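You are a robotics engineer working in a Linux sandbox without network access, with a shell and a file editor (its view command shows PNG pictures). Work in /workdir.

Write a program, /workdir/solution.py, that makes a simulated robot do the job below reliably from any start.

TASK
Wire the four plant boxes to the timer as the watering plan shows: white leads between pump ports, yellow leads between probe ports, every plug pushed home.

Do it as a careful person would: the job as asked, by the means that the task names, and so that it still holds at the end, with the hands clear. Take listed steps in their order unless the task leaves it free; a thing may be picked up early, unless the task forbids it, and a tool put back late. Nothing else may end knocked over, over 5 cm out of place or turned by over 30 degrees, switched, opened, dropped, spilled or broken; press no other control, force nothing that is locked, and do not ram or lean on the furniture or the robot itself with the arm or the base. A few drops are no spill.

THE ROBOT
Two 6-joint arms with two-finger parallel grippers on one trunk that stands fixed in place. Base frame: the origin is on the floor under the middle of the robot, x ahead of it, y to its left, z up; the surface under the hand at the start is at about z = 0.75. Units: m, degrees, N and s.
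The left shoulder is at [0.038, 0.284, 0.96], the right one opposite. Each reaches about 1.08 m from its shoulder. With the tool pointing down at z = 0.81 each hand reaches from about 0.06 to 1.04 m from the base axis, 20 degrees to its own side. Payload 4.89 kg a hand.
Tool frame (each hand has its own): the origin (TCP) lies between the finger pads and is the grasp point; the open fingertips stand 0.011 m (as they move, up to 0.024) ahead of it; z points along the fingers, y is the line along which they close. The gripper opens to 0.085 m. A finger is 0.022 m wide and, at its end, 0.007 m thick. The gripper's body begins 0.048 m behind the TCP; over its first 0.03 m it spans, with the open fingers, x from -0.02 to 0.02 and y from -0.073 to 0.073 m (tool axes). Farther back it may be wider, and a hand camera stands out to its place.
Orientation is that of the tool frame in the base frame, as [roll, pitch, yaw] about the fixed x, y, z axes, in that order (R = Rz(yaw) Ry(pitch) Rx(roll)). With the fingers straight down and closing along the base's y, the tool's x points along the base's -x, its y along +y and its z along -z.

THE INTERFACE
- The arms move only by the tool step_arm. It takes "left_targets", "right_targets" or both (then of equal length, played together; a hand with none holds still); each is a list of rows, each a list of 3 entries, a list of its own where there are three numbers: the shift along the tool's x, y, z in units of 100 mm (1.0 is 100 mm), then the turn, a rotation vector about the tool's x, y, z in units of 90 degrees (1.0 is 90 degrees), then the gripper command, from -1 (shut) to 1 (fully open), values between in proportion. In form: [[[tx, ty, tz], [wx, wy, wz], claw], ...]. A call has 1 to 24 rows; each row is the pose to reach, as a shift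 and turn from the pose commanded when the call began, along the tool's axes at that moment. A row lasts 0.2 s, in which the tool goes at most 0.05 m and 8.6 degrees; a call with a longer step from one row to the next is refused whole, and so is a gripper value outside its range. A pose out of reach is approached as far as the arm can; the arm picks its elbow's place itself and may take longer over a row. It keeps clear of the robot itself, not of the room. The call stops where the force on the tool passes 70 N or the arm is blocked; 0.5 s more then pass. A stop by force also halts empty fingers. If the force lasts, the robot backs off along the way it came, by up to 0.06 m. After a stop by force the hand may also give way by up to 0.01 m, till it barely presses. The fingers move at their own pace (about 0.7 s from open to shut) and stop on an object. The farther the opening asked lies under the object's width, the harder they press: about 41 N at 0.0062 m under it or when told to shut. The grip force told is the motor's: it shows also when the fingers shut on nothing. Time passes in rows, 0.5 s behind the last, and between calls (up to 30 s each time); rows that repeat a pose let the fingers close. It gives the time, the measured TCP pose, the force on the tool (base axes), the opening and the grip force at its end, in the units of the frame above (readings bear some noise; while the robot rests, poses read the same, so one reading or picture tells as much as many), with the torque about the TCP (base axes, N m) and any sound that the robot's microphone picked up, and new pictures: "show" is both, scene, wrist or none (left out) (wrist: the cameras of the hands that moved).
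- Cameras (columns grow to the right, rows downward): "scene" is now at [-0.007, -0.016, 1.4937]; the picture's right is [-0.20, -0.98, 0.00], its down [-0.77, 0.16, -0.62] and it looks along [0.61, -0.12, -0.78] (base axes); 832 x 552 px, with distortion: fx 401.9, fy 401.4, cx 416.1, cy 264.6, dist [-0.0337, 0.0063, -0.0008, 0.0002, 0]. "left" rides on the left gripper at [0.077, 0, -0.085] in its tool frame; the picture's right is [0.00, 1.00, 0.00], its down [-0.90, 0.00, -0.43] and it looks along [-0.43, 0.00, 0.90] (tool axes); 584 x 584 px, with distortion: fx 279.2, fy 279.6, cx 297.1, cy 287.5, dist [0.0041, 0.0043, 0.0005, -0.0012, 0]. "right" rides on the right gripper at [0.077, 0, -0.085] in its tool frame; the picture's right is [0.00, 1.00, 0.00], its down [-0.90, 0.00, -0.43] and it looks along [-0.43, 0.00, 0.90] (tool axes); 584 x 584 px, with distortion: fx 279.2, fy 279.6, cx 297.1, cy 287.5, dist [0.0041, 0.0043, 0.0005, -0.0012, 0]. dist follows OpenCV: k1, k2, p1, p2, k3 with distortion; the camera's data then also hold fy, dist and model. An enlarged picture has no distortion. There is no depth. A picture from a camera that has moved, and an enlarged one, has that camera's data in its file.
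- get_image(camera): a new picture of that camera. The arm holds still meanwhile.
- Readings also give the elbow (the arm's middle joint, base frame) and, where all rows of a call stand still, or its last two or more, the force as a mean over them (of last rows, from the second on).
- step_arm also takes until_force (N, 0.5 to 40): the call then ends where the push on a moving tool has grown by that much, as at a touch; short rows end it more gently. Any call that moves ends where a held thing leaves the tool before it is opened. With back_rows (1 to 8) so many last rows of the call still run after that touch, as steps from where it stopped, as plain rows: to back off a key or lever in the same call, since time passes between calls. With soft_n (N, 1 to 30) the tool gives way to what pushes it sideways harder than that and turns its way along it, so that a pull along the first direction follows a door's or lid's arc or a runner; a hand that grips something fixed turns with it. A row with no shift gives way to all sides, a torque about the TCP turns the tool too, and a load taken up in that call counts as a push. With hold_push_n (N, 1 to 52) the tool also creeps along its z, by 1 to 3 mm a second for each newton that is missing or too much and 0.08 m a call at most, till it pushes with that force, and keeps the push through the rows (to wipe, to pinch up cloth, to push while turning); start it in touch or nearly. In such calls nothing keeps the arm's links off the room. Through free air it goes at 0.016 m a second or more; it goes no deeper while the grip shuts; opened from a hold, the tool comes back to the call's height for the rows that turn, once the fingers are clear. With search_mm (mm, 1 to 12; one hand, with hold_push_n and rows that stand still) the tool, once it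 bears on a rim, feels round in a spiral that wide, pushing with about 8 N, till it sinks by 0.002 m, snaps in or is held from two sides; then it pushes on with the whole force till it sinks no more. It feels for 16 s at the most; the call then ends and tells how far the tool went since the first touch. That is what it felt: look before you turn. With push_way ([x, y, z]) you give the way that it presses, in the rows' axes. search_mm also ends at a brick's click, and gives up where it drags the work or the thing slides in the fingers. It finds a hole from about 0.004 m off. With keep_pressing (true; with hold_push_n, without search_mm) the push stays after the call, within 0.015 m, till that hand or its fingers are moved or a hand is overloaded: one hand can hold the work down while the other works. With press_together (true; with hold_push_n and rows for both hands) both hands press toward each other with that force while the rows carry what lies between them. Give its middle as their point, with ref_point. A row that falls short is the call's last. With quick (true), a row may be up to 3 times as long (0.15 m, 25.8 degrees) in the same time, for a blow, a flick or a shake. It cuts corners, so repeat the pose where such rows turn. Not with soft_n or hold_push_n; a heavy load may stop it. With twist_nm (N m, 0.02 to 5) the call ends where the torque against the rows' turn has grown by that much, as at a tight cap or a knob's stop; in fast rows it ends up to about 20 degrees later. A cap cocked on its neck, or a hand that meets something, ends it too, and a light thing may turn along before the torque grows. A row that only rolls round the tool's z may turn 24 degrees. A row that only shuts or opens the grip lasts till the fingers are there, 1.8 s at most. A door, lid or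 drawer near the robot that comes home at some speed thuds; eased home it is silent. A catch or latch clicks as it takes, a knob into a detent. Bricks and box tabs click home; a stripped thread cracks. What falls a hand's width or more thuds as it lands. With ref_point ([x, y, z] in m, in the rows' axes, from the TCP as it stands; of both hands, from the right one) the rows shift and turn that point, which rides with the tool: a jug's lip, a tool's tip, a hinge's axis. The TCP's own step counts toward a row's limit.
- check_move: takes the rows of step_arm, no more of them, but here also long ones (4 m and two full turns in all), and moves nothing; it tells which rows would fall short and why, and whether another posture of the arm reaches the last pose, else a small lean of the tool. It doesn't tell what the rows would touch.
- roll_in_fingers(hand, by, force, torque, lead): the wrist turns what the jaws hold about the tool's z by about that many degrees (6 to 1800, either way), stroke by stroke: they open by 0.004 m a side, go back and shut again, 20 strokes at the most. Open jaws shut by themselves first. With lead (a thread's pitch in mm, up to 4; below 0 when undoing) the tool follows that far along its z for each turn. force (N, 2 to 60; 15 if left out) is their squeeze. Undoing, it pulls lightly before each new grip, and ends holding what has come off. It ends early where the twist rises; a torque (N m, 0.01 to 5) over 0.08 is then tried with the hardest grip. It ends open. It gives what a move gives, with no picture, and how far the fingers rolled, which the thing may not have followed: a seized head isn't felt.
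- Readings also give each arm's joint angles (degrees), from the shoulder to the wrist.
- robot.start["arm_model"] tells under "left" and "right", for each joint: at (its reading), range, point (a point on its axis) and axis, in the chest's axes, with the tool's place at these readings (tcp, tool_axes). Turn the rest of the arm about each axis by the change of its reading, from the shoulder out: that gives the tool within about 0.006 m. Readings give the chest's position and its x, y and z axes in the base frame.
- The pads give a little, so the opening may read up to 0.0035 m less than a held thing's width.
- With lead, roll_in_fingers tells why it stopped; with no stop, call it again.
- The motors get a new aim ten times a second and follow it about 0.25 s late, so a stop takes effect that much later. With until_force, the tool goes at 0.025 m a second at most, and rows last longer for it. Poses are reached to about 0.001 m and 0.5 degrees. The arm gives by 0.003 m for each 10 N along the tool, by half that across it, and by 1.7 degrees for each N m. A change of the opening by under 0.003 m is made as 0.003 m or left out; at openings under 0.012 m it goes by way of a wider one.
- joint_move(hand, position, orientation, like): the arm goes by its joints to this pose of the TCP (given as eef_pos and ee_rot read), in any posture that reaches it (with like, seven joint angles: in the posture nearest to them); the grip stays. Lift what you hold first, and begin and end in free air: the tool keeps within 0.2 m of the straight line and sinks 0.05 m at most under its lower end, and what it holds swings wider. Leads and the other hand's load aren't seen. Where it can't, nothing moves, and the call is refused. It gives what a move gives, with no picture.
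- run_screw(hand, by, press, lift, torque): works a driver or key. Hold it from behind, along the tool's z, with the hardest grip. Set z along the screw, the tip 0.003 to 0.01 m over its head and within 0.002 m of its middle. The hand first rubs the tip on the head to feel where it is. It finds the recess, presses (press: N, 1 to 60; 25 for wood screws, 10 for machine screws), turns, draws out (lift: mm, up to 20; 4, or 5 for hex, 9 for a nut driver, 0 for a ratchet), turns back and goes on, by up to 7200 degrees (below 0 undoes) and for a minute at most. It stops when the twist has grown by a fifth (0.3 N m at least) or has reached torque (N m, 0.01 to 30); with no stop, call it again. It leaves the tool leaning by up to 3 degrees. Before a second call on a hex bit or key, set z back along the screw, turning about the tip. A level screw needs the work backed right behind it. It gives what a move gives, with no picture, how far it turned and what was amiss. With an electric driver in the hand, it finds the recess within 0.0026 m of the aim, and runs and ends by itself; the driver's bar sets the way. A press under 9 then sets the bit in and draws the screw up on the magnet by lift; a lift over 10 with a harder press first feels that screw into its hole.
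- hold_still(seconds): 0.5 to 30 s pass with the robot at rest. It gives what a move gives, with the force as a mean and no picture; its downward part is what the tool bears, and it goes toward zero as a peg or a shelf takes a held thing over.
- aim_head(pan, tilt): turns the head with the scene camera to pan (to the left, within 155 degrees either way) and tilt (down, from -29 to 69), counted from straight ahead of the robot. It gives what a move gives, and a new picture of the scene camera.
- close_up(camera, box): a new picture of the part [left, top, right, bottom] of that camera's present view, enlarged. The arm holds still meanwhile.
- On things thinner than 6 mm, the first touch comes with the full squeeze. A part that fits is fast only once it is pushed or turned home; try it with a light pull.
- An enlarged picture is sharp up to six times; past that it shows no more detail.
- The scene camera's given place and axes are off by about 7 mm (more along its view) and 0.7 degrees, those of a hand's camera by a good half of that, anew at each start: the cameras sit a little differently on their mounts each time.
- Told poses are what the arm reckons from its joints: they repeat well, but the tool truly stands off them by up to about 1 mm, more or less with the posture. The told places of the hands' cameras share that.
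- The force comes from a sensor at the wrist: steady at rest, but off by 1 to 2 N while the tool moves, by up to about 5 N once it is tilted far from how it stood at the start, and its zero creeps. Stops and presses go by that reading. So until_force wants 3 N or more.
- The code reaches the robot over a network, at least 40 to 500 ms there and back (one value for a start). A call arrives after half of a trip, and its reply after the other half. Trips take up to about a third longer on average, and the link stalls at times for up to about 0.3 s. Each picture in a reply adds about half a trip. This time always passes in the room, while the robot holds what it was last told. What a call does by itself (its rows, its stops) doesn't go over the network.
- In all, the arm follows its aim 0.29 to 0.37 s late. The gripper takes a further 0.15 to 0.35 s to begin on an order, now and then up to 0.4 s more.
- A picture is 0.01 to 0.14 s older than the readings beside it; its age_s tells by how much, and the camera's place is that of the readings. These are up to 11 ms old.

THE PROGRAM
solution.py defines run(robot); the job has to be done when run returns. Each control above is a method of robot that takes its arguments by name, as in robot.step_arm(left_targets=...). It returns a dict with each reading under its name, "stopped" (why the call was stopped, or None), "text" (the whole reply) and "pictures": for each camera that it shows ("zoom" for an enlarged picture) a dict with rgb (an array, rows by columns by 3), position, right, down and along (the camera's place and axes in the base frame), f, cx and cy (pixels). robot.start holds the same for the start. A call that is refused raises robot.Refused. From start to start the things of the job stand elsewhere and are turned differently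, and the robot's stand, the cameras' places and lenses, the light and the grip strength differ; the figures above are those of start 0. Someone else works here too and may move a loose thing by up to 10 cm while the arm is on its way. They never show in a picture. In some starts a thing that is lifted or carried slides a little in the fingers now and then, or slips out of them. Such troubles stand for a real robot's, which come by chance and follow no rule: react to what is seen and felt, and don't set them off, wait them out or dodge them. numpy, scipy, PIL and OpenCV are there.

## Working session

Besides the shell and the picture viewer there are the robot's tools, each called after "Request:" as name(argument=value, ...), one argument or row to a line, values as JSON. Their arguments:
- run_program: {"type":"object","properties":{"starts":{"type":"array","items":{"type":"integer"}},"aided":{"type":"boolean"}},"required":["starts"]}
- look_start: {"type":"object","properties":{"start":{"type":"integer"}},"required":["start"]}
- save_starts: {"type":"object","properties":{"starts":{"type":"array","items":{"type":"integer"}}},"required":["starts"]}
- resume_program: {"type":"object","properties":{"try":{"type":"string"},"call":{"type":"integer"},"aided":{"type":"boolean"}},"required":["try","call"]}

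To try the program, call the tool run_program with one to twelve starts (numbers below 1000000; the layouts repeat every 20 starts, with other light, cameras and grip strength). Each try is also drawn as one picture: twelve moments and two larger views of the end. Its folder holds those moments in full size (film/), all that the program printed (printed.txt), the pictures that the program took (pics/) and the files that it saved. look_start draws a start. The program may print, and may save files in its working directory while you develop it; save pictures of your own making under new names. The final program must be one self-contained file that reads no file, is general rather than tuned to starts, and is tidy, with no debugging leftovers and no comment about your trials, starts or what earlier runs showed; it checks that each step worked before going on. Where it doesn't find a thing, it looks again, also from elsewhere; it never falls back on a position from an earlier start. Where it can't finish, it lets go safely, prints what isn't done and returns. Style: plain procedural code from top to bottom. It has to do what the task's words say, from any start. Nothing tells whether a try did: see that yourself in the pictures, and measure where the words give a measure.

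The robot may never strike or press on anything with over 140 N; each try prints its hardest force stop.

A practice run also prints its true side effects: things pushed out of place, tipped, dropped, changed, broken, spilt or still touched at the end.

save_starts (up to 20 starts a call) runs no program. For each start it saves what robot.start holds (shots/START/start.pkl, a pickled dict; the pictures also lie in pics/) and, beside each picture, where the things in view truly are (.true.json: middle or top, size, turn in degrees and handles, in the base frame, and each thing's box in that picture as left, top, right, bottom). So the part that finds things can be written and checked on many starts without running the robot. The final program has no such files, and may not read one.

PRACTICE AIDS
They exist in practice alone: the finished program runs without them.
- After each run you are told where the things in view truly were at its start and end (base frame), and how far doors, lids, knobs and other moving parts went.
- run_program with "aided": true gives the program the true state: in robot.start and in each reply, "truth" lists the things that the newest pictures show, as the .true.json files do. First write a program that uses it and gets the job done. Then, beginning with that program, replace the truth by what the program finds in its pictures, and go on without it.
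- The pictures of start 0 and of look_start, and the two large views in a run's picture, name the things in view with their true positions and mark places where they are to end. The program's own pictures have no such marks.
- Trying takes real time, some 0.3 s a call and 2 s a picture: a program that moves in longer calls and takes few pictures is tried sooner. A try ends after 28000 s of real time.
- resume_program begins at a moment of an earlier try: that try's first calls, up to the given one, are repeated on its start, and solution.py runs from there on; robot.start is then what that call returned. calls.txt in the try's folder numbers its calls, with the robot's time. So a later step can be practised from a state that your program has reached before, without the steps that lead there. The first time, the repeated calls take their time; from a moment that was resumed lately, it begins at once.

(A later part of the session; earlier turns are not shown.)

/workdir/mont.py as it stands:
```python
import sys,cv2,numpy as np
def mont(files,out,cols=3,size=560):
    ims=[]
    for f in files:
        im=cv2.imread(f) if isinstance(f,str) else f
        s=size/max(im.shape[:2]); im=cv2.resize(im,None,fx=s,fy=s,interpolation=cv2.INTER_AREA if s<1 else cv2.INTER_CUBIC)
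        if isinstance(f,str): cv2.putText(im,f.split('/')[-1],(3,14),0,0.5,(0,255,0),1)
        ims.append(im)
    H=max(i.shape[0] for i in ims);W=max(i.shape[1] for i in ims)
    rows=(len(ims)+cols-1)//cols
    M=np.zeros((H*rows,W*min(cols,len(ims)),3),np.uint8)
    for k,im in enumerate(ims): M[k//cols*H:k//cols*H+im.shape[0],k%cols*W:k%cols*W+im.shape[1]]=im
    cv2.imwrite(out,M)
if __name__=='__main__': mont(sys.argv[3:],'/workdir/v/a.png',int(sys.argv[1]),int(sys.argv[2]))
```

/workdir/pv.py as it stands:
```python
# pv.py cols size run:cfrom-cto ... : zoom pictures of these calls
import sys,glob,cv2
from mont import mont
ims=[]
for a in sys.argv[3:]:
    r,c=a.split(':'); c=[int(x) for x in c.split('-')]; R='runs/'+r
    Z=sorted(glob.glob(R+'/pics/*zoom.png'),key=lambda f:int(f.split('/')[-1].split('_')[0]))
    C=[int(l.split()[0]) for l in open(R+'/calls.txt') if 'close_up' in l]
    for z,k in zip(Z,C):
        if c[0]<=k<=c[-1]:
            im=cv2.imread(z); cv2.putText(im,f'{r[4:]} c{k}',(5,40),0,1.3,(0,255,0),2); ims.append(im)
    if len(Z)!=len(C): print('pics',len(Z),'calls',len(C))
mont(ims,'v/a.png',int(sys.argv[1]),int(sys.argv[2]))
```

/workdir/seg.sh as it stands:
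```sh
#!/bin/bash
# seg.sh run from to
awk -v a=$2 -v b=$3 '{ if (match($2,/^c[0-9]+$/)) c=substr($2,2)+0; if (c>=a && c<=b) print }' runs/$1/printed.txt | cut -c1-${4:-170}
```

View /workdir/v/a.png

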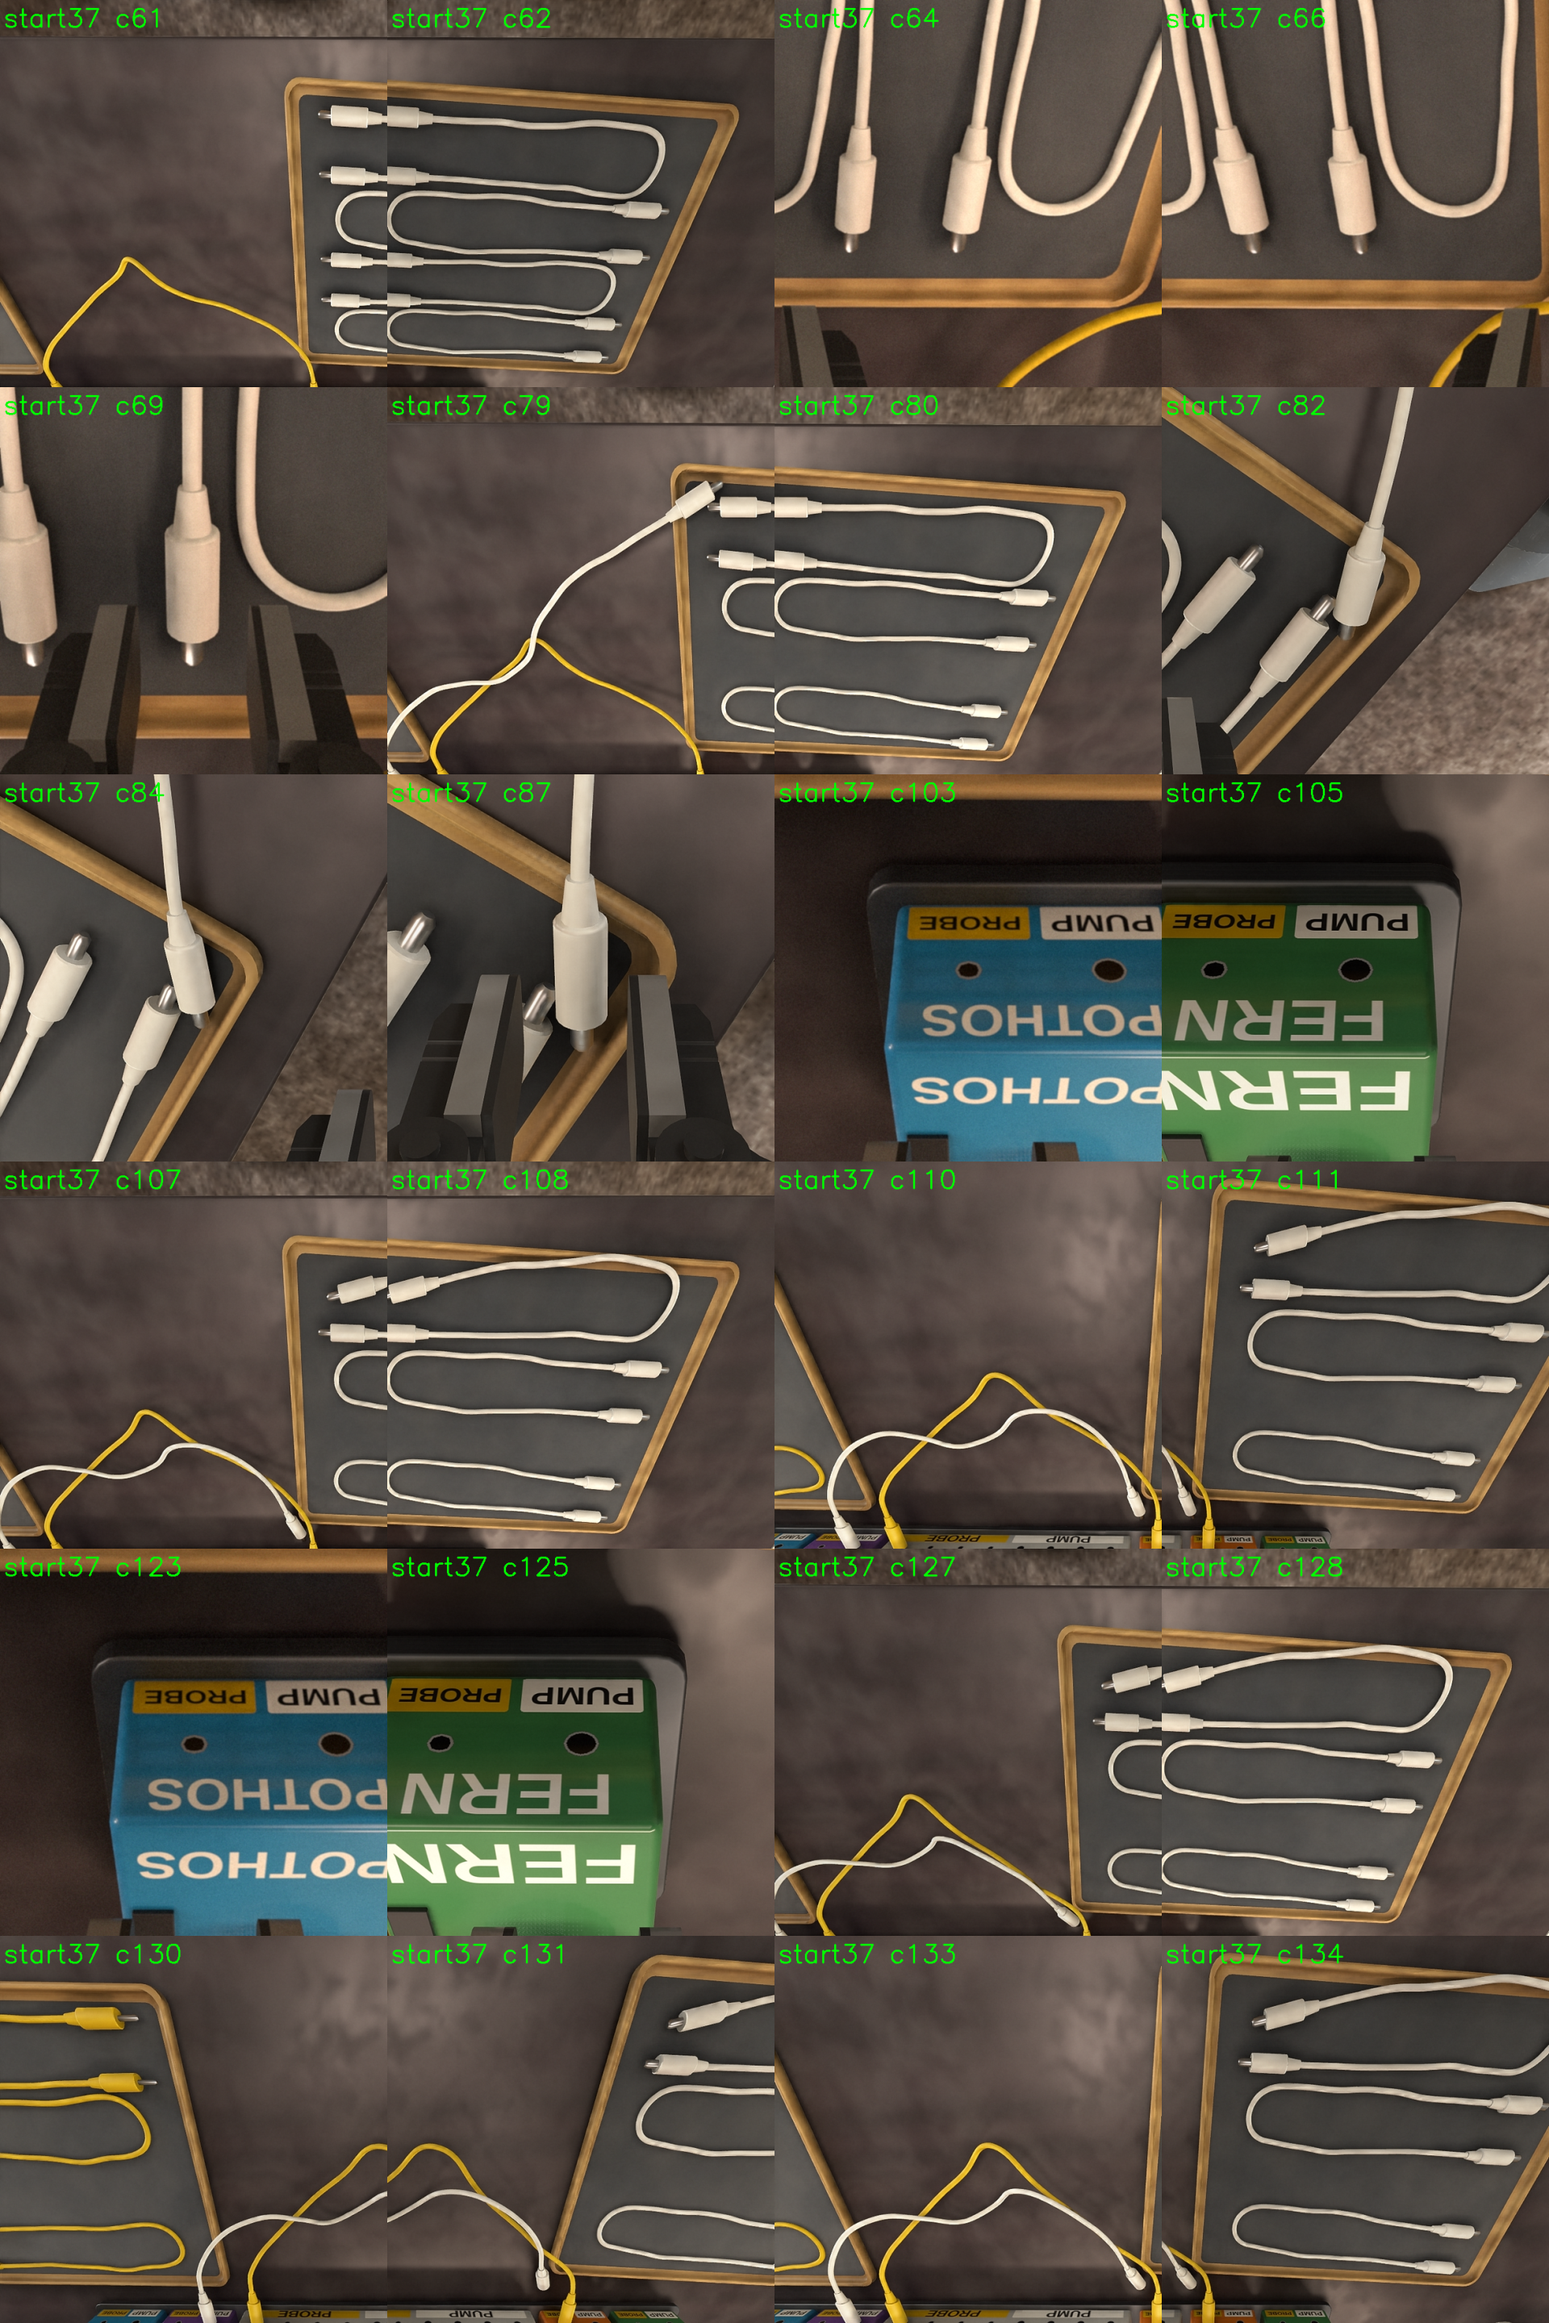

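```bash
cd /workdir && python3 pv.py 5 380 015_start37:212-213 015_start37:255-265 015_start37:287-297 015_start37:323-327 015_start37:354-358 015_start37:386-390 && ./seg.sh 015_start37 234 365 | grep -v "^     q\|sight_port\|withdraw" | cut -c1-200
```

```text
604 c234  survey pump -> None
     leads [(None, [(-246, 198, -77), (-218, 191, -94)]), (-0.152, [(-32, 128, -3)]), (None, [(-50, 379, 82), (-88, 382, 84)]), (None, [(-154, 385, 87), (-192, 388, 87)])
      mv 613.2 right {'until_force': 5} [0.7034 -0.1425 0.8028 0.1000 0.1000 0.0000] [0.2, -0.4, 1.2] 0.0194 0.0   
      mv 621.5 left {'until_force': 4} [0.7383 0.0079 0.8350 -30.0 20.0 -0.0940] [0.4, -0.7, 0.4] 0.0202 0.3   touch
      mv 623.0 left {'hold_push_n': 30} [0.7382 0.0081 0.8350 -30.0 20.4 -0.0000] [-5.0, 2.4, 29.0] 0.0205 0.4   
623 c240  hold_rack left -> True
      mv 626.6 right {} [0.6736 -0.1418 0.8026 0.1000 0.1000 0.0000] [0.4, -0.5, 0.3] 0.0115 29.3  HEARD pop 
      mv 655.2 right {'until_force': 6} [0.5287 -0.0404 1.2 -89.9 -0.1000 0.2000] [0.7, -0.5, 0.2] 0.0115 28.5   
      mv 673.8 right {'until_force': 6} [0.5289 -0.2901 0.8603 -89.9 -0.1000 0.2000] [0.3, -0.2, 0.5] 0.0115 28.5   
      mv 677.9 right {'until_force': 4} [0.5293 -0.2903 0.7817 -89.9 -0.1000 0.1000] [0.6, -0.7, 1.0] 0.0115 27.8   touch
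      mv 693.4 right {'until_force': 6} [0.4500 -0.4897 1.0001 -0.1998 0.1000 0.1000] [0.2, -0.1, 0.1] 0.0205 0.1   
693 c247  lay_out_afresh  -> ([0.5292 -0.2900 0.7600 -90.0 0.0000], [0.5293 0.0600 0.7600 -90.0 0.0000])
701 c253  follow_rack  -> True
713 c265  survey pump -> None
     leads [(None, [(-246, 197, -78), (-218, 190, -93)]), (None, [(-190, -304, -106), (-196, -27, 94)]), (None, [(-49, 379, 84), (-88, 381, 83)]), (None, [(-154, 385, 88)
713 c265 >plug_in (pump, {plugs:([0.5290 -0.2945 0.7600 -106.0 0.0000], [0.5228 -0.0170 0.7600 94.0 0.0000]),seen:(True, True),port:None}, 1, -0.1520)
      mv 723.9 right {'until_force': 6} [0.5241 -0.0172 0.8079 93.5 -0.0000 0.0000] [0.1, -0.4, 0.8] 0.0205 0.1   
724 c272  locate_plug right -> ([0.5238 -0.0149 0.7550 93.4 -0.1703], ({..}, {..}))
      mv 726.5 right {'until_force': 5} [0.5242 -0.0177 0.7738 93.5 -0.0000 0.0000] [0.1, -0.5, 0.8] 0.0205 0.0   touch
728 c274  take_plug right -> [-0.0028 0.0000 0.0189]
      mv 738.5 right {'until_force': 6} [0.6113 -0.1423 0.8601 -0.0000 0.3000 0.0000] [-0.3, -0.1, 0.3] 0.0119 28.8   
738 c275  carry_to_port right -> True
      mv 744.0 right {'until_force': 12} [0.6881 -0.1418 0.8043 0.1000 0.3000 0.0000] [-0.1, -0.2, 0.6] 0.0119 29.0   
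      mv 756.0 right {'hold_push_n': 17.704, 'search_mm': 5} [0.7003 -0.1421 0.8042 0.2000 -1.1000 0.0000] [-0.6, 0.1, -0.4] 0.0115 28.7 [0.0035, -0.0001, 0.0005]  it san
756 c277  press right -> 0.0035
      mv 763.1 left {'until_force': 4} [0.7383 0.0089 0.8349 -29.8 19.8 -0.0941] [0.7, -1.1, 0.8] 0.0202 0.1   touch
      mv 764.6 left {'hold_push_n': 30} [0.7381 0.0089 0.8349 -30.2 20.4 0.0937] [-5.6, 1.7, 29.1] 0.0205 0.8   
765 c280  hold_rack left -> True
      mv 766.3 right {'hold_push_n': 25} [0.7047 -0.1419 0.8045 0.2035 -2.0 -0.0999] [-21.9, -2.0, 4.4] 0.0115 28.6  HEARD snap 
766 c281  press right -> -0.0006
      mv 768.0 right {'hold_push_n': 2} [0.7045 -0.1420 0.8042 0.2000 -1.2 0.0000] [-4.6, -0.3, -0.4] 0.0115 28.5   
768 c282  press right -> -0.0007
770 c283  push_home right -> True
      mv 780.6 right {'until_force': 6} [0.6399 -0.1421 0.9843 0.1995 0.3000 -0.1000] [0.2, -0.5, 0.1] 0.0205 0.0   
781 c285  plug_in pump -> True
792 c297  survey pump -> None
     leads [(None, [(-246, 197, -78), (-218, 190, -92)]), (-0.152, [(-187, -306, -113)]), (None, [(-50, 379, 84), (-88, 382, 84)]), (None, [(-154, 385, 89), (-192, 387, 8
792 c297 >plug_in (pump, {plugs:([0.5317 -0.2963 0.7600 -113.0 0.0000]),seen:(True),port:-0.1520}, 0, 0.1050)
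      mv 803.3 right {'until_force': 6} [0.5317 -0.2935 0.8180 -112.4 -3.9 0.0998] [0.2, -0.3, 0.3] 0.0205 0.0   
803 c304  locate_plug right -> ([0.5308 -0.2946 0.7654 -112.2 -3.9], ({..}, {..}))
      mv 805.6 right {'until_force': 5} [0.5334 -0.2937 0.7827 -112.4 -3.8 0.0998] [0.3, -0.3, 0.5] 0.0205 0.0   
      mv 807.3 right {'until_force': 6} [0.5406 -0.2969 0.7830 -112.4 -3.9 0.0998] [0.2, -0.6, 0.4] 0.0205 0.1   
809 c307  take_plug right -> [-0.0028 -0.0000 0.0176]
      mv 829.8 right {'until_force': 6} [0.6121 0.1153 0.8596 0.2000 -0.0000 0.0000] [0.0, -0.7, 0.4] 0.0119 28.5   
830 c308  carry_to_port right -> True
      mv 835.2 right {'until_force': 12} [0.6891 0.1151 0.8056 0.1000 0.3000 0.0000] [-2.9, -1.7, 7.2] 0.0115 28.7   
      mv 839.1 right {'hold_push_n': 19.96, 'search_mm': 5} [0.6973 0.1143 0.8065 0.4414 -2.8 1.1986] [-0.5, 1.2, 0.5] 0.0115 28.9 [0.0067, -0.0007, 0.0013]  it sank and 
839 c310  press right -> 0.0071
      mv 840.2 right {'until_force': 12} [0.6952 0.1140 0.8070 0.4476 -2.5 1.1989] [-5.3, -1.0, 2.3] 0.0115 28.8   touch
840 c311  push_home right -> False
      mv 841.4 right {'until_force': 6} [0.6952 0.1140 0.8072 0.4410 -2.6 1.3] [-3.9, -0.7, -1.3] 0.0115 28.5   touch
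      mv 842.5 right {'until_force': 4} [0.6952 0.1141 0.8068 0.4433 -2.5 1.3] [-4.2, -0.6, -0.7] 0.0115 29.0   touch
842 c313  lay_down right -> [0.4943 0.0240 0.7600 100.0 0.0000]
      mv 874.2 right {'until_force': 6} [0.4526 -0.4888 1.0032 0.1000 -0.2000 0.0000] [0.4, 0.0, 0.2] 0.0205 0.0   
874 c315  plug_in pump -> False
882 c321  follow_rack  -> True
895 c333  survey pump -> None
     leads [(None, [(-246, 198, -78), (-218, 191, -93)]), (-0.152, [(-225, 14, 100)]), (None, [(-49, 379, 84), (-89, 382, 84)]), (None, [(-154, 385, 88), (-192, 387, 88)]
      mv 902.2 right {'until_force': 5} [0.7038 -0.1429 0.8033 0.0003 0.1000 0.2000] [0.2, 0.0, 0.4] 0.0205 0.0   
      mv 910.6 left {'until_force': 4} [0.7385 0.0099 0.8349 -29.9 19.9 0.0940] [0.4, -1.4, 0.3] 0.0202 0.0   touch
      mv 912.1 left {'hold_push_n': 30} [0.7383 0.0098 0.8349 -30.0 20.2 0.0000] [-5.4, 1.9, 28.9] 0.0205 0.9   
912 c339  hold_rack left -> True
      mv 915.7 right {} [0.6739 -0.1420 0.8031 0.0007 0.2000 0.2000] [0.3, -0.3, 0.5] 0.0115 29.2  HEARD pop 
      mv 931.9 right {'until_force': 6} [0.6215 -0.1413 1.0803 -0.1990 0.2000 0.3000] [0.9, 2.8, -3.2] 0.0115 29.3   touch
      mv 941.5 right {'until_force': 6} [0.5529 -0.2526 0.9175 -67.0 0.1000 0.1000] [1.2, 2.9, -1.1] 0.0115 28.9   touch
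      mv 948.0 right {'until_force': 4} [0.5523 -0.2542 0.7804 -66.9 0.2000 0.1000] [0.0, -0.2, 2.3] 0.0115 28.3   touch
      mv 965.2 right {'until_force': 6} [0.4517 -0.4900 1.0004 0.1000 0.0000 -0.1000] [0.2, -0.1, 0.7] 0.0205 0.0   
965 c346  lay_out_afresh  -> ([0.5292 -0.2900 0.7600 -90.0 0.0000], [0.5293 0.0600 0.7600 -90.0 0.0000])
973 c352  follow_rack  -> True
985 c364  survey pump -> None
     leads [(None, [(-245, 198, -77), (-218, 191, -94)]), (None, [(-167, -249, -150), (-190, 50, -90)]), (None, [(-49, 379, 84), (-88, 382, 84)]), (None, [(-154, 385, 88)
985 c364 >plug_in (pump, {plugs:([0.5517 -0.2390 0.7600 -150.0 0.0000], [0.5293 0.0600 0.7600 -90.0 0.0000]),seen:(True, False),port:None}, 0, -0.1520)
      mv 999.2 right {'until_force': 6} [0.5546 -0.2376 0.8138 -150.4 1.0000 0.0000] [-0.1, -0.1, 1.0] 0.0205 0.2   
```

View /workdir/v/a.png

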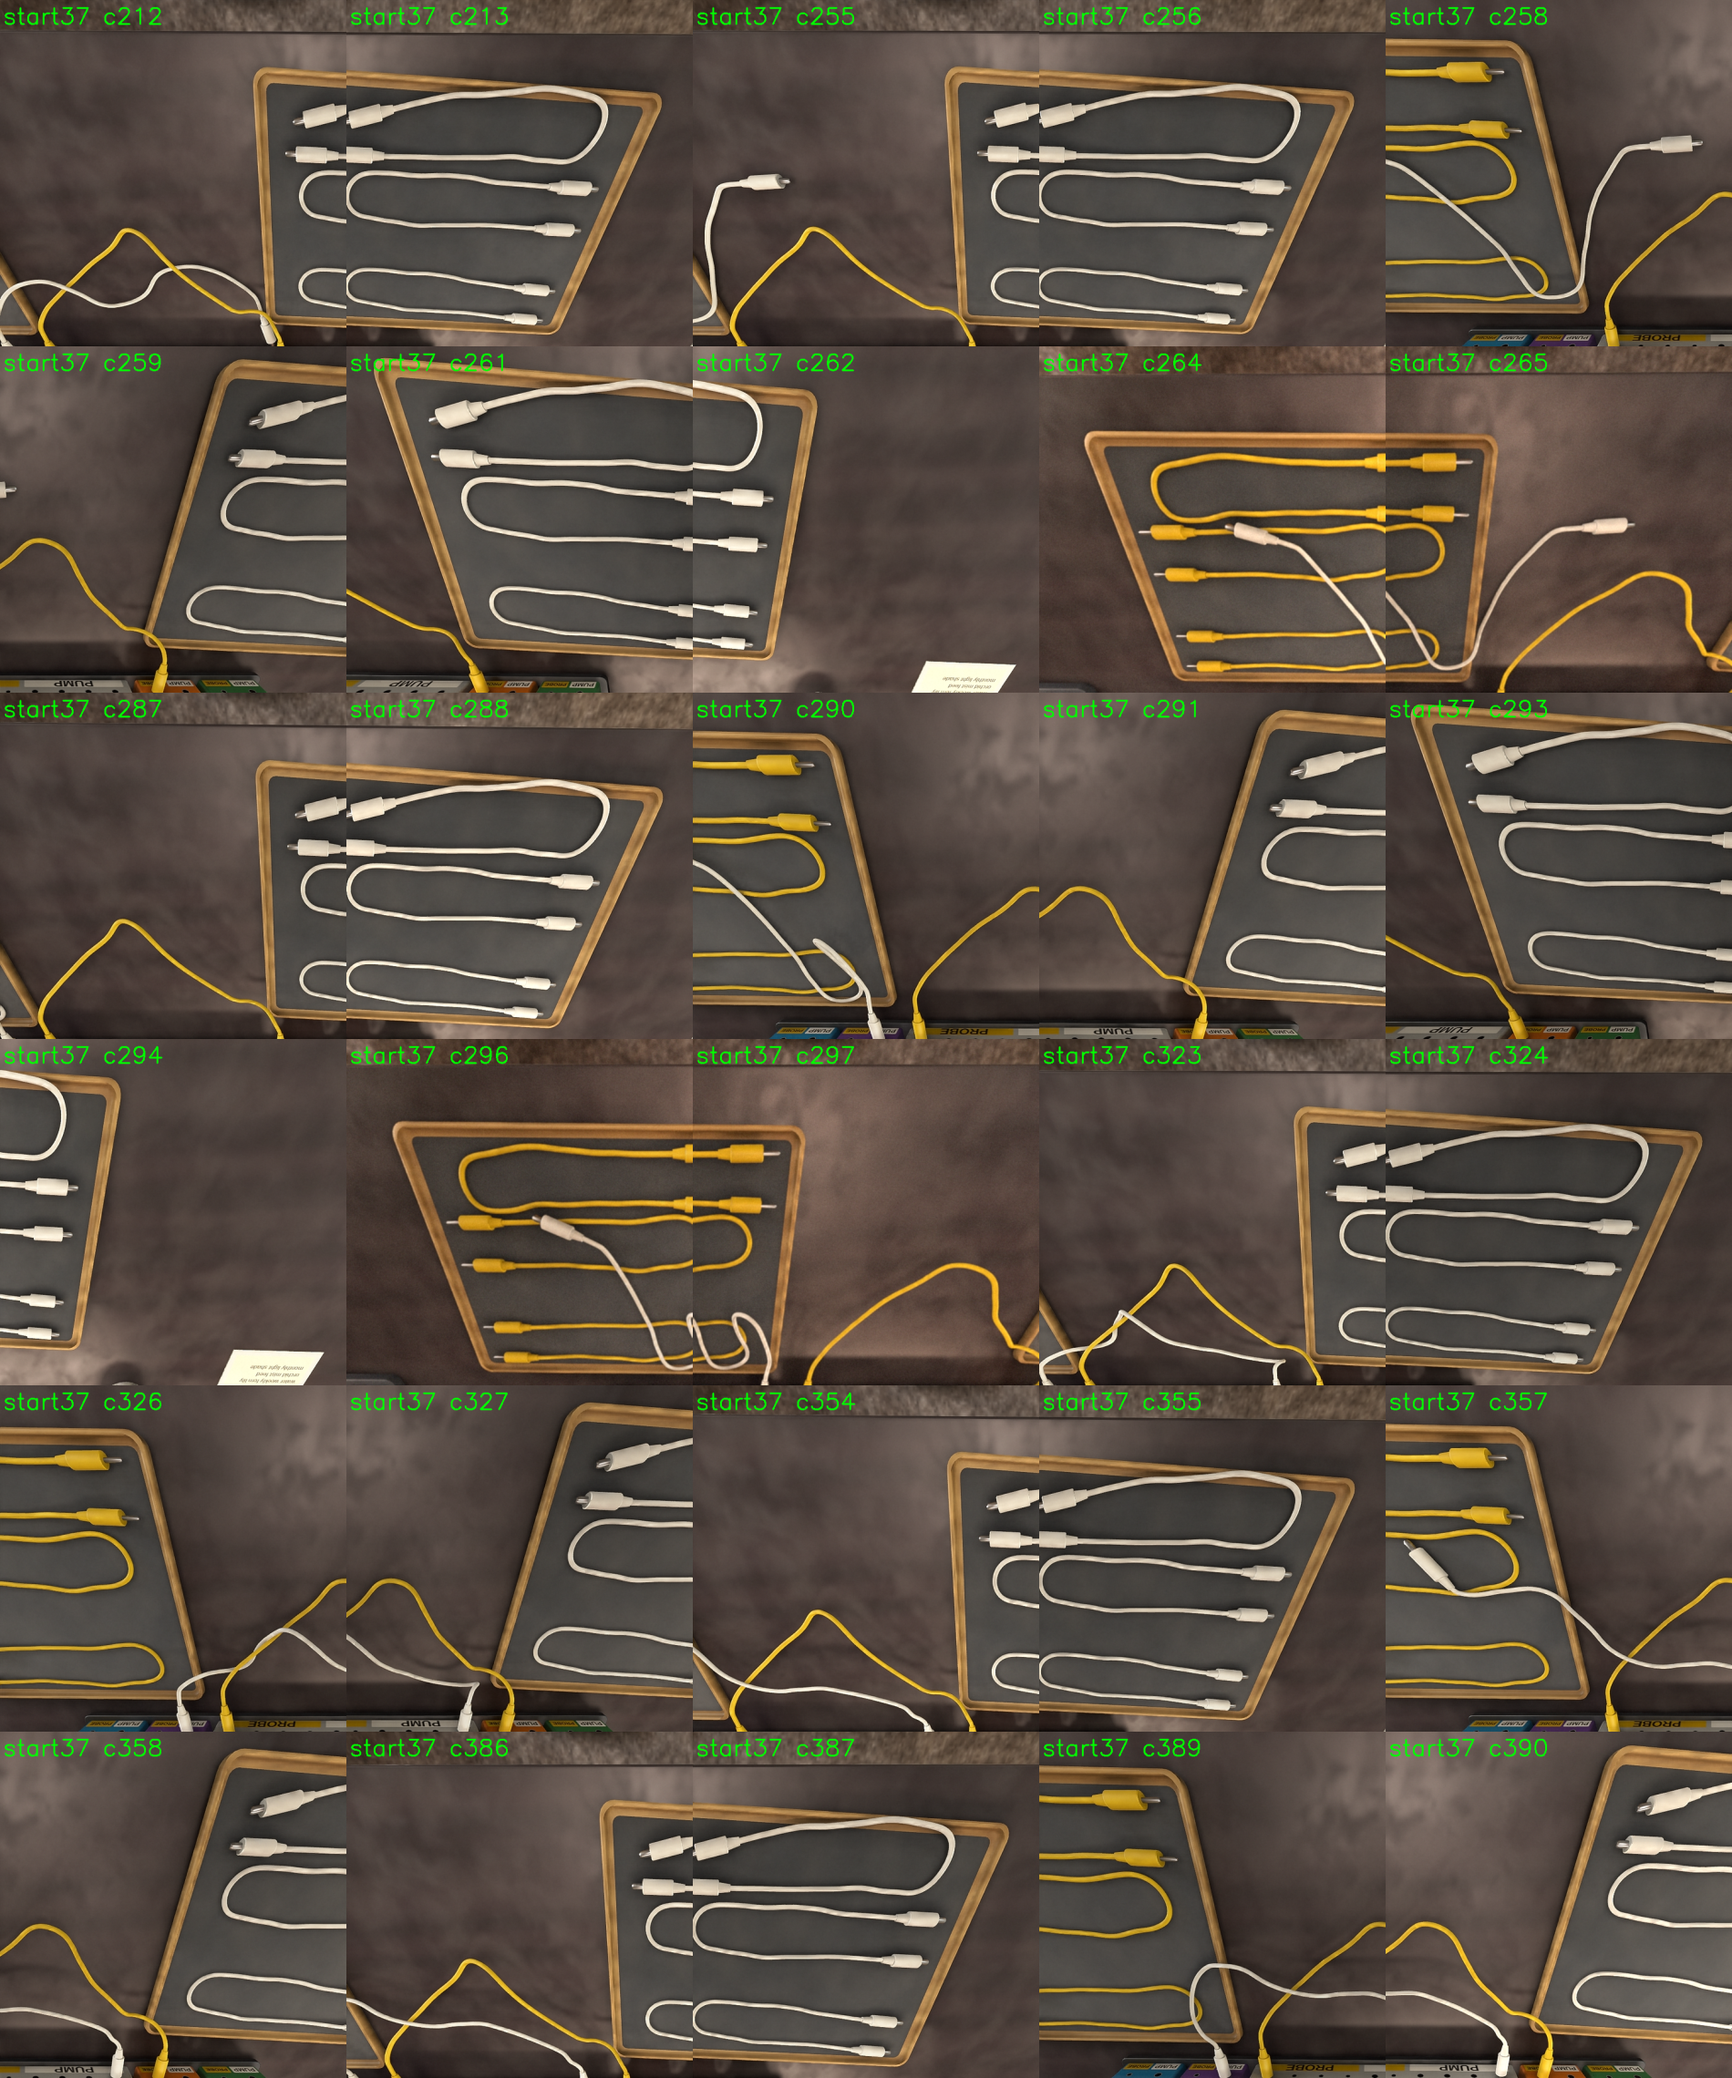

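```bash
cd /workdir && ./seg.sh 015_start52 44 62 400 | grep -v "^     q\|sight_port\|withdraw\|leads" | cut -c1-300;  ./seg.sh 015_start52 112 128 400 | grep -v "^     q\|sight_port\|withdraw\|leads" | cut -c1-300; echo; ./seg.sh 015_start54 263 292 400 | grep -v "^     q\|sight_port\|withdraw\|leads" | cut -c1-300; python3 pv.py 5 380 015_start52:43-52 015_start52:111-120 015_start54:103-112 015_start54:123-132 015_start54:143-147 015_start54:384-393
```

```text
113 c44  survey probe -> None
113 c44 >plug_in (probe, {plugs:([0.5704 -0.2439 0.7612 -168.0 0.0000], [0.5960 -0.0041 0.7612 123.0 0.0000]),seen:(True, True),port:None}, 0, -0.1050)
      mv 128.6 right {'until_force': 6} [0.5709 -0.2429 0.8149 -165.4 -6.4 0.1988] [0.3, 0.8, -0.2] 0.0204 0.0   
129 c51  locate_plug right -> ([0.5697 -0.2435 0.7622 -165.1 -6.3], ({..}, {..}))
      mv 131.9 right {'until_force': 5} [0.5701 -0.2405 0.7849 -164.9 -6.4 0.1988] [0.5, 0.7, -0.1] 0.0204 0.2   touch
      mv 133.9 right {'until_force': 6} [0.5677 -0.2344 0.7804 -165.4 -6.2 -0.2982] [0.5, -0.5, 0.4] 0.0204 0.7   
136 c54  take_plug right -> [-0.0023 0.0000 0.0187]
      mv 146.3 right {'until_force': 6} [0.7129 -0.1953 0.8597 0.1000 -0.0000 0.1000] [-0.5, 0.4, -0.7] 0.0116 37.7   
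146 c55  carry_to_port right -> True
      mv 151.9 right {'until_force': 12} [0.7859 -0.1958 0.8045 0.0998 -0.1000 0.1000] [-0.3, 0.4, 0.0] 0.0116 37.0   
      mv 169.9 right {'hold_push_n': 19.96, 'search_mm': 5} [0.7912 -0.1975 0.8101 0.2983 -0.5000 0.2000] [-9.3, 2.9, 0.6] 0.0116 37.7 [0.0001, -0.0021, 0.0057]  
170 c57  press right -> 0.0133
      mv 172.1 right {'until_force': 12} [0.7647 -0.1985 0.8102 0.1000 -0.0000 0.1000] [0.5, 0.0, -0.4] 0.0116 37.9   
172 c58  push_home right -> False
      mv 181.8 right {'until_force': 6} [0.6321 -0.2967 0.8594 -83.3 0.1000 0.5000] [0.6, 1.2, -0.5] 0.0116 37.9   
      mv 186.2 right {'until_force': 4} [0.6325 -0.2967 0.7827 -83.3 0.1000 0.5000] [-0.3, 0.3, 1.9] 0.0116 37.9   touch
186 c60  lay_down right -> [0.6308 -0.2983 0.7612 -83.3 0.0000]
      mv 207.3 right {'until_force': 6} [0.4495 -0.5886 0.9998 -0.3003 -0.1000 0.2000] [0.3, 0.9, -0.2] 0.02 0.0   
207 c62  plug_in probe -> False
362 c112  survey probe -> None
362 c112 >plug_in (probe, {plugs:([0.6161 -0.0473 0.7612 18.0 0.0000]),seen:(True),port:-0.1050}, 0, 0.1520)
      mv 376.1 left {'until_force': 6} [0.6112 -0.0495 0.8120 11.3 8.0 0.0000] [0.1, -0.1, -0.4] 0.02 0.1   
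376 c119  locate_plug left -> ([0.6167 -0.0486 0.7605 11.3 7.9], ({..}, {..}))
      mv 379.2 left {'until_force': 5} [0.6113 -0.0473 0.7779 11.2 7.9 0.0000] [-0.5, -0.1, 0.4] 0.02 0.0   
      mv 381.3 left {'until_force': 6} [0.6099 -0.0403 0.7783 11.3 8.0 0.0000] [-0.6, -0.2, 1.7] 0.02 0.1   
383 c122  take_plug left -> [-0.0029 -0.0000 0.0184]
      mv 393.4 left {'until_force': 6} [0.7117 0.0630 0.8589 0.0998 0.1000 -0.1000] [0.0, -0.3, -0.4] 0.0116 37.7   
393 c123  carry_to_port left -> True
      mv 399.0 left {'until_force': 12} [0.7851 0.0632 0.8028 0.0998 0.1000 -0.1000] [0.5, 0.1, 0.3] 0.0116 38.1   
      mv 417.2 left {'hold_push_n': 17.704, 'search_mm': 5} [0.7905 0.0583 0.8004 -0.2021 -0.6000 0.2000] [-10.0, -1.7, 1.9] 0.0116 38.0 [0.0002, -0.005, -0.0022]  
417 c125  press left -> 0.0135
      mv 419.4 left {'until_force': 12} [0.7642 0.0590 0.7994 -0.1000 -0.0000 0.3000] [0.5, 0.0, -0.1] 0.0116 37.7   
419 c126  push_home left -> False
      mv 432.6 left {'until_force': 6} [0.5884 -0.1110 0.8571 100.1 -0.1000 -0.5000] [0.1, 0.1, -0.6] 0.0116 37.9   
      mv 437.0 left {'until_force': 4} [0.5898 -0.1112 0.7800 100.2 -0.1000 -0.6000] [-0.2, -0.4, -0.1] 0.0116 37.9   touch
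437 c128  lay_down left -> [0.5855 -0.1083 0.7612 100.0 0.0000]
      mv 465.8 left {'until_force': 6} [0.4500 0.4106 0.9999 0.2000 0.0000 0.0000] [0.1, -0.7, -0.3] 0.0208 0.1   

734 c263  survey pump -> None
734 c263 >plug_in (pump, {plugs:([0.4795 0.0845 0.7614 -90.0 0.0000], [0.5175 0.0844 0.7614 -90.0 0.0000]),seen:(True, True),port:None}, 0, 0.0450)
      mv 747.0 right {'until_force': 6} [0.4788 0.0874 0.8147 -90.4 -0.2000 0.1000] [-0.7, -0.1, 0.8] 0.0205 0.0   
747 c270  locate_plug right -> ([0.4788 0.0844 0.7617 -90.1 -0.1596], ({..}, {..}))
      mv 749.8 right {'until_force': 5} [0.4810 0.0873 0.7805 -89.9 -0.2000 0.1000] [0.1, 0.0, 2.9] 0.0205 0.1   
      mv 751.8 right {'until_force': 6} [0.4891 0.0868 0.7795 -89.9 -0.2000 0.1000] [-0.4, 0.0, 0.8] 0.0205 0.1   
754 c273  take_plug right -> [-0.0026 -0.0000 0.0176]
      mv 765.3 right {'until_force': 6} [0.6133 -0.0450 0.8597 -0.5000 -0.0000 0.2000] [-0.8, 0.5, 0.3] 0.0122 27.7   
765 c274  carry_to_port right -> True
      mv 771.0 right {'until_force': 12} [0.6900 -0.0453 0.8040 -0.5000 -0.0000 0.2000] [-0.2, 0.0, 0.9] 0.0118 27.8   
      mv 780.8 right {'hold_push_n': 22.84, 'search_mm': 5} [0.7007 -0.0450 0.8047 -0.3016 -0.9000 0.1000] [-2.0, 0.1, 1.5] 0.0118 27.4 [0.0037, -0.0001, 0.0003]  it sank and bears again, or is held from two sides
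781 c276  press right -> 0.0046
      mv 786.8 left {'until_force': 4} [0.7389 0.1510 0.8362 -30.3 20.1 0.0000] [0.7, 0.7, 0.8] 0.0205 0.9   touch
      mv 789.3 left {'hold_push_n': 30} [0.7395 0.1517 0.8354 -30.3 20.3 0.0000] [-5.5, 3.6, 28.3] 0.0285 5.2   
789 c279  hold_rack left -> True
      mv 790.1 right {'hold_push_n': 25} [0.7006 -0.0450 0.8047 -0.3016 -0.9000 0.1000] [-1.4, 0.4, -0.6] 0.0118 27.7   the held thing left the tool
790 c280  press right -> 0.0047
      mv 792.7 right {'hold_push_n': 2} [0.7006 -0.0450 0.8047 -0.3016 -0.9000 0.1000] [-3.0, 0.7, -0.5] 0.0118 27.7   
793 c281  press right -> 0.0047
      mv 795.7 right {} [0.6915 -0.0448 0.8043 -0.3014 -0.8000 0.1000] [0.3, 0.1, 0.6] 0.0156 0.1   the held thing left the tool
      mv 797.6 right {} [0.6912 -0.0447 0.8040 -0.2016 -0.9000 0.1000] [-1.2, 1.6, 0.9] 0.0118 27.4   the held thing left the tool
      mv 798.9 right {} [0.6917 -0.0450 0.8037 -0.2016 -0.9000 0.1000] [0.3, 0.1, 0.4] 0.0163 0.0   the held thing left the tool
802 c287  grip_neck right -> [-0.0326 -0.0000 0.0176]
      mv 803.5 right {'hold_push_n': 32} [0.6907 -0.0445 0.8013 -0.3000 -2.1 0.0000] [-22.1, -1.2, 0.8] 0.0118 27.8   
804 c288  press right -> -0.0150
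      mv 805.4 right {'hold_push_n': 2} [0.6904 -0.0448 0.8018 -0.2042 -1.2 0.2000] [-2.1, 0.0, 0.9] 0.0118 28.3   
805 c289  press right -> -0.0150
      mv 809.2 right {'until_force': 12} [0.6665 -0.0449 0.8036 -0.2028 -0.8000 0.2000] [0.0, -0.1, 0.8] 0.0118 28.3   
809 c291  push_home right -> False
      mv 819.1 right {'until_force': 6} [0.5594 -0.1689 0.8609 -80.6 0.1000 0.3000] [0.0, 0.6, 0.7] 0.0118 27.9   
      mv 823.8 right {'until_force': 4} [0.5601 -0.1688 0.7744 -80.6 0.1000 0.3000] [0.1, 0.3, 1.3] 0.0118 27.5   touch
```

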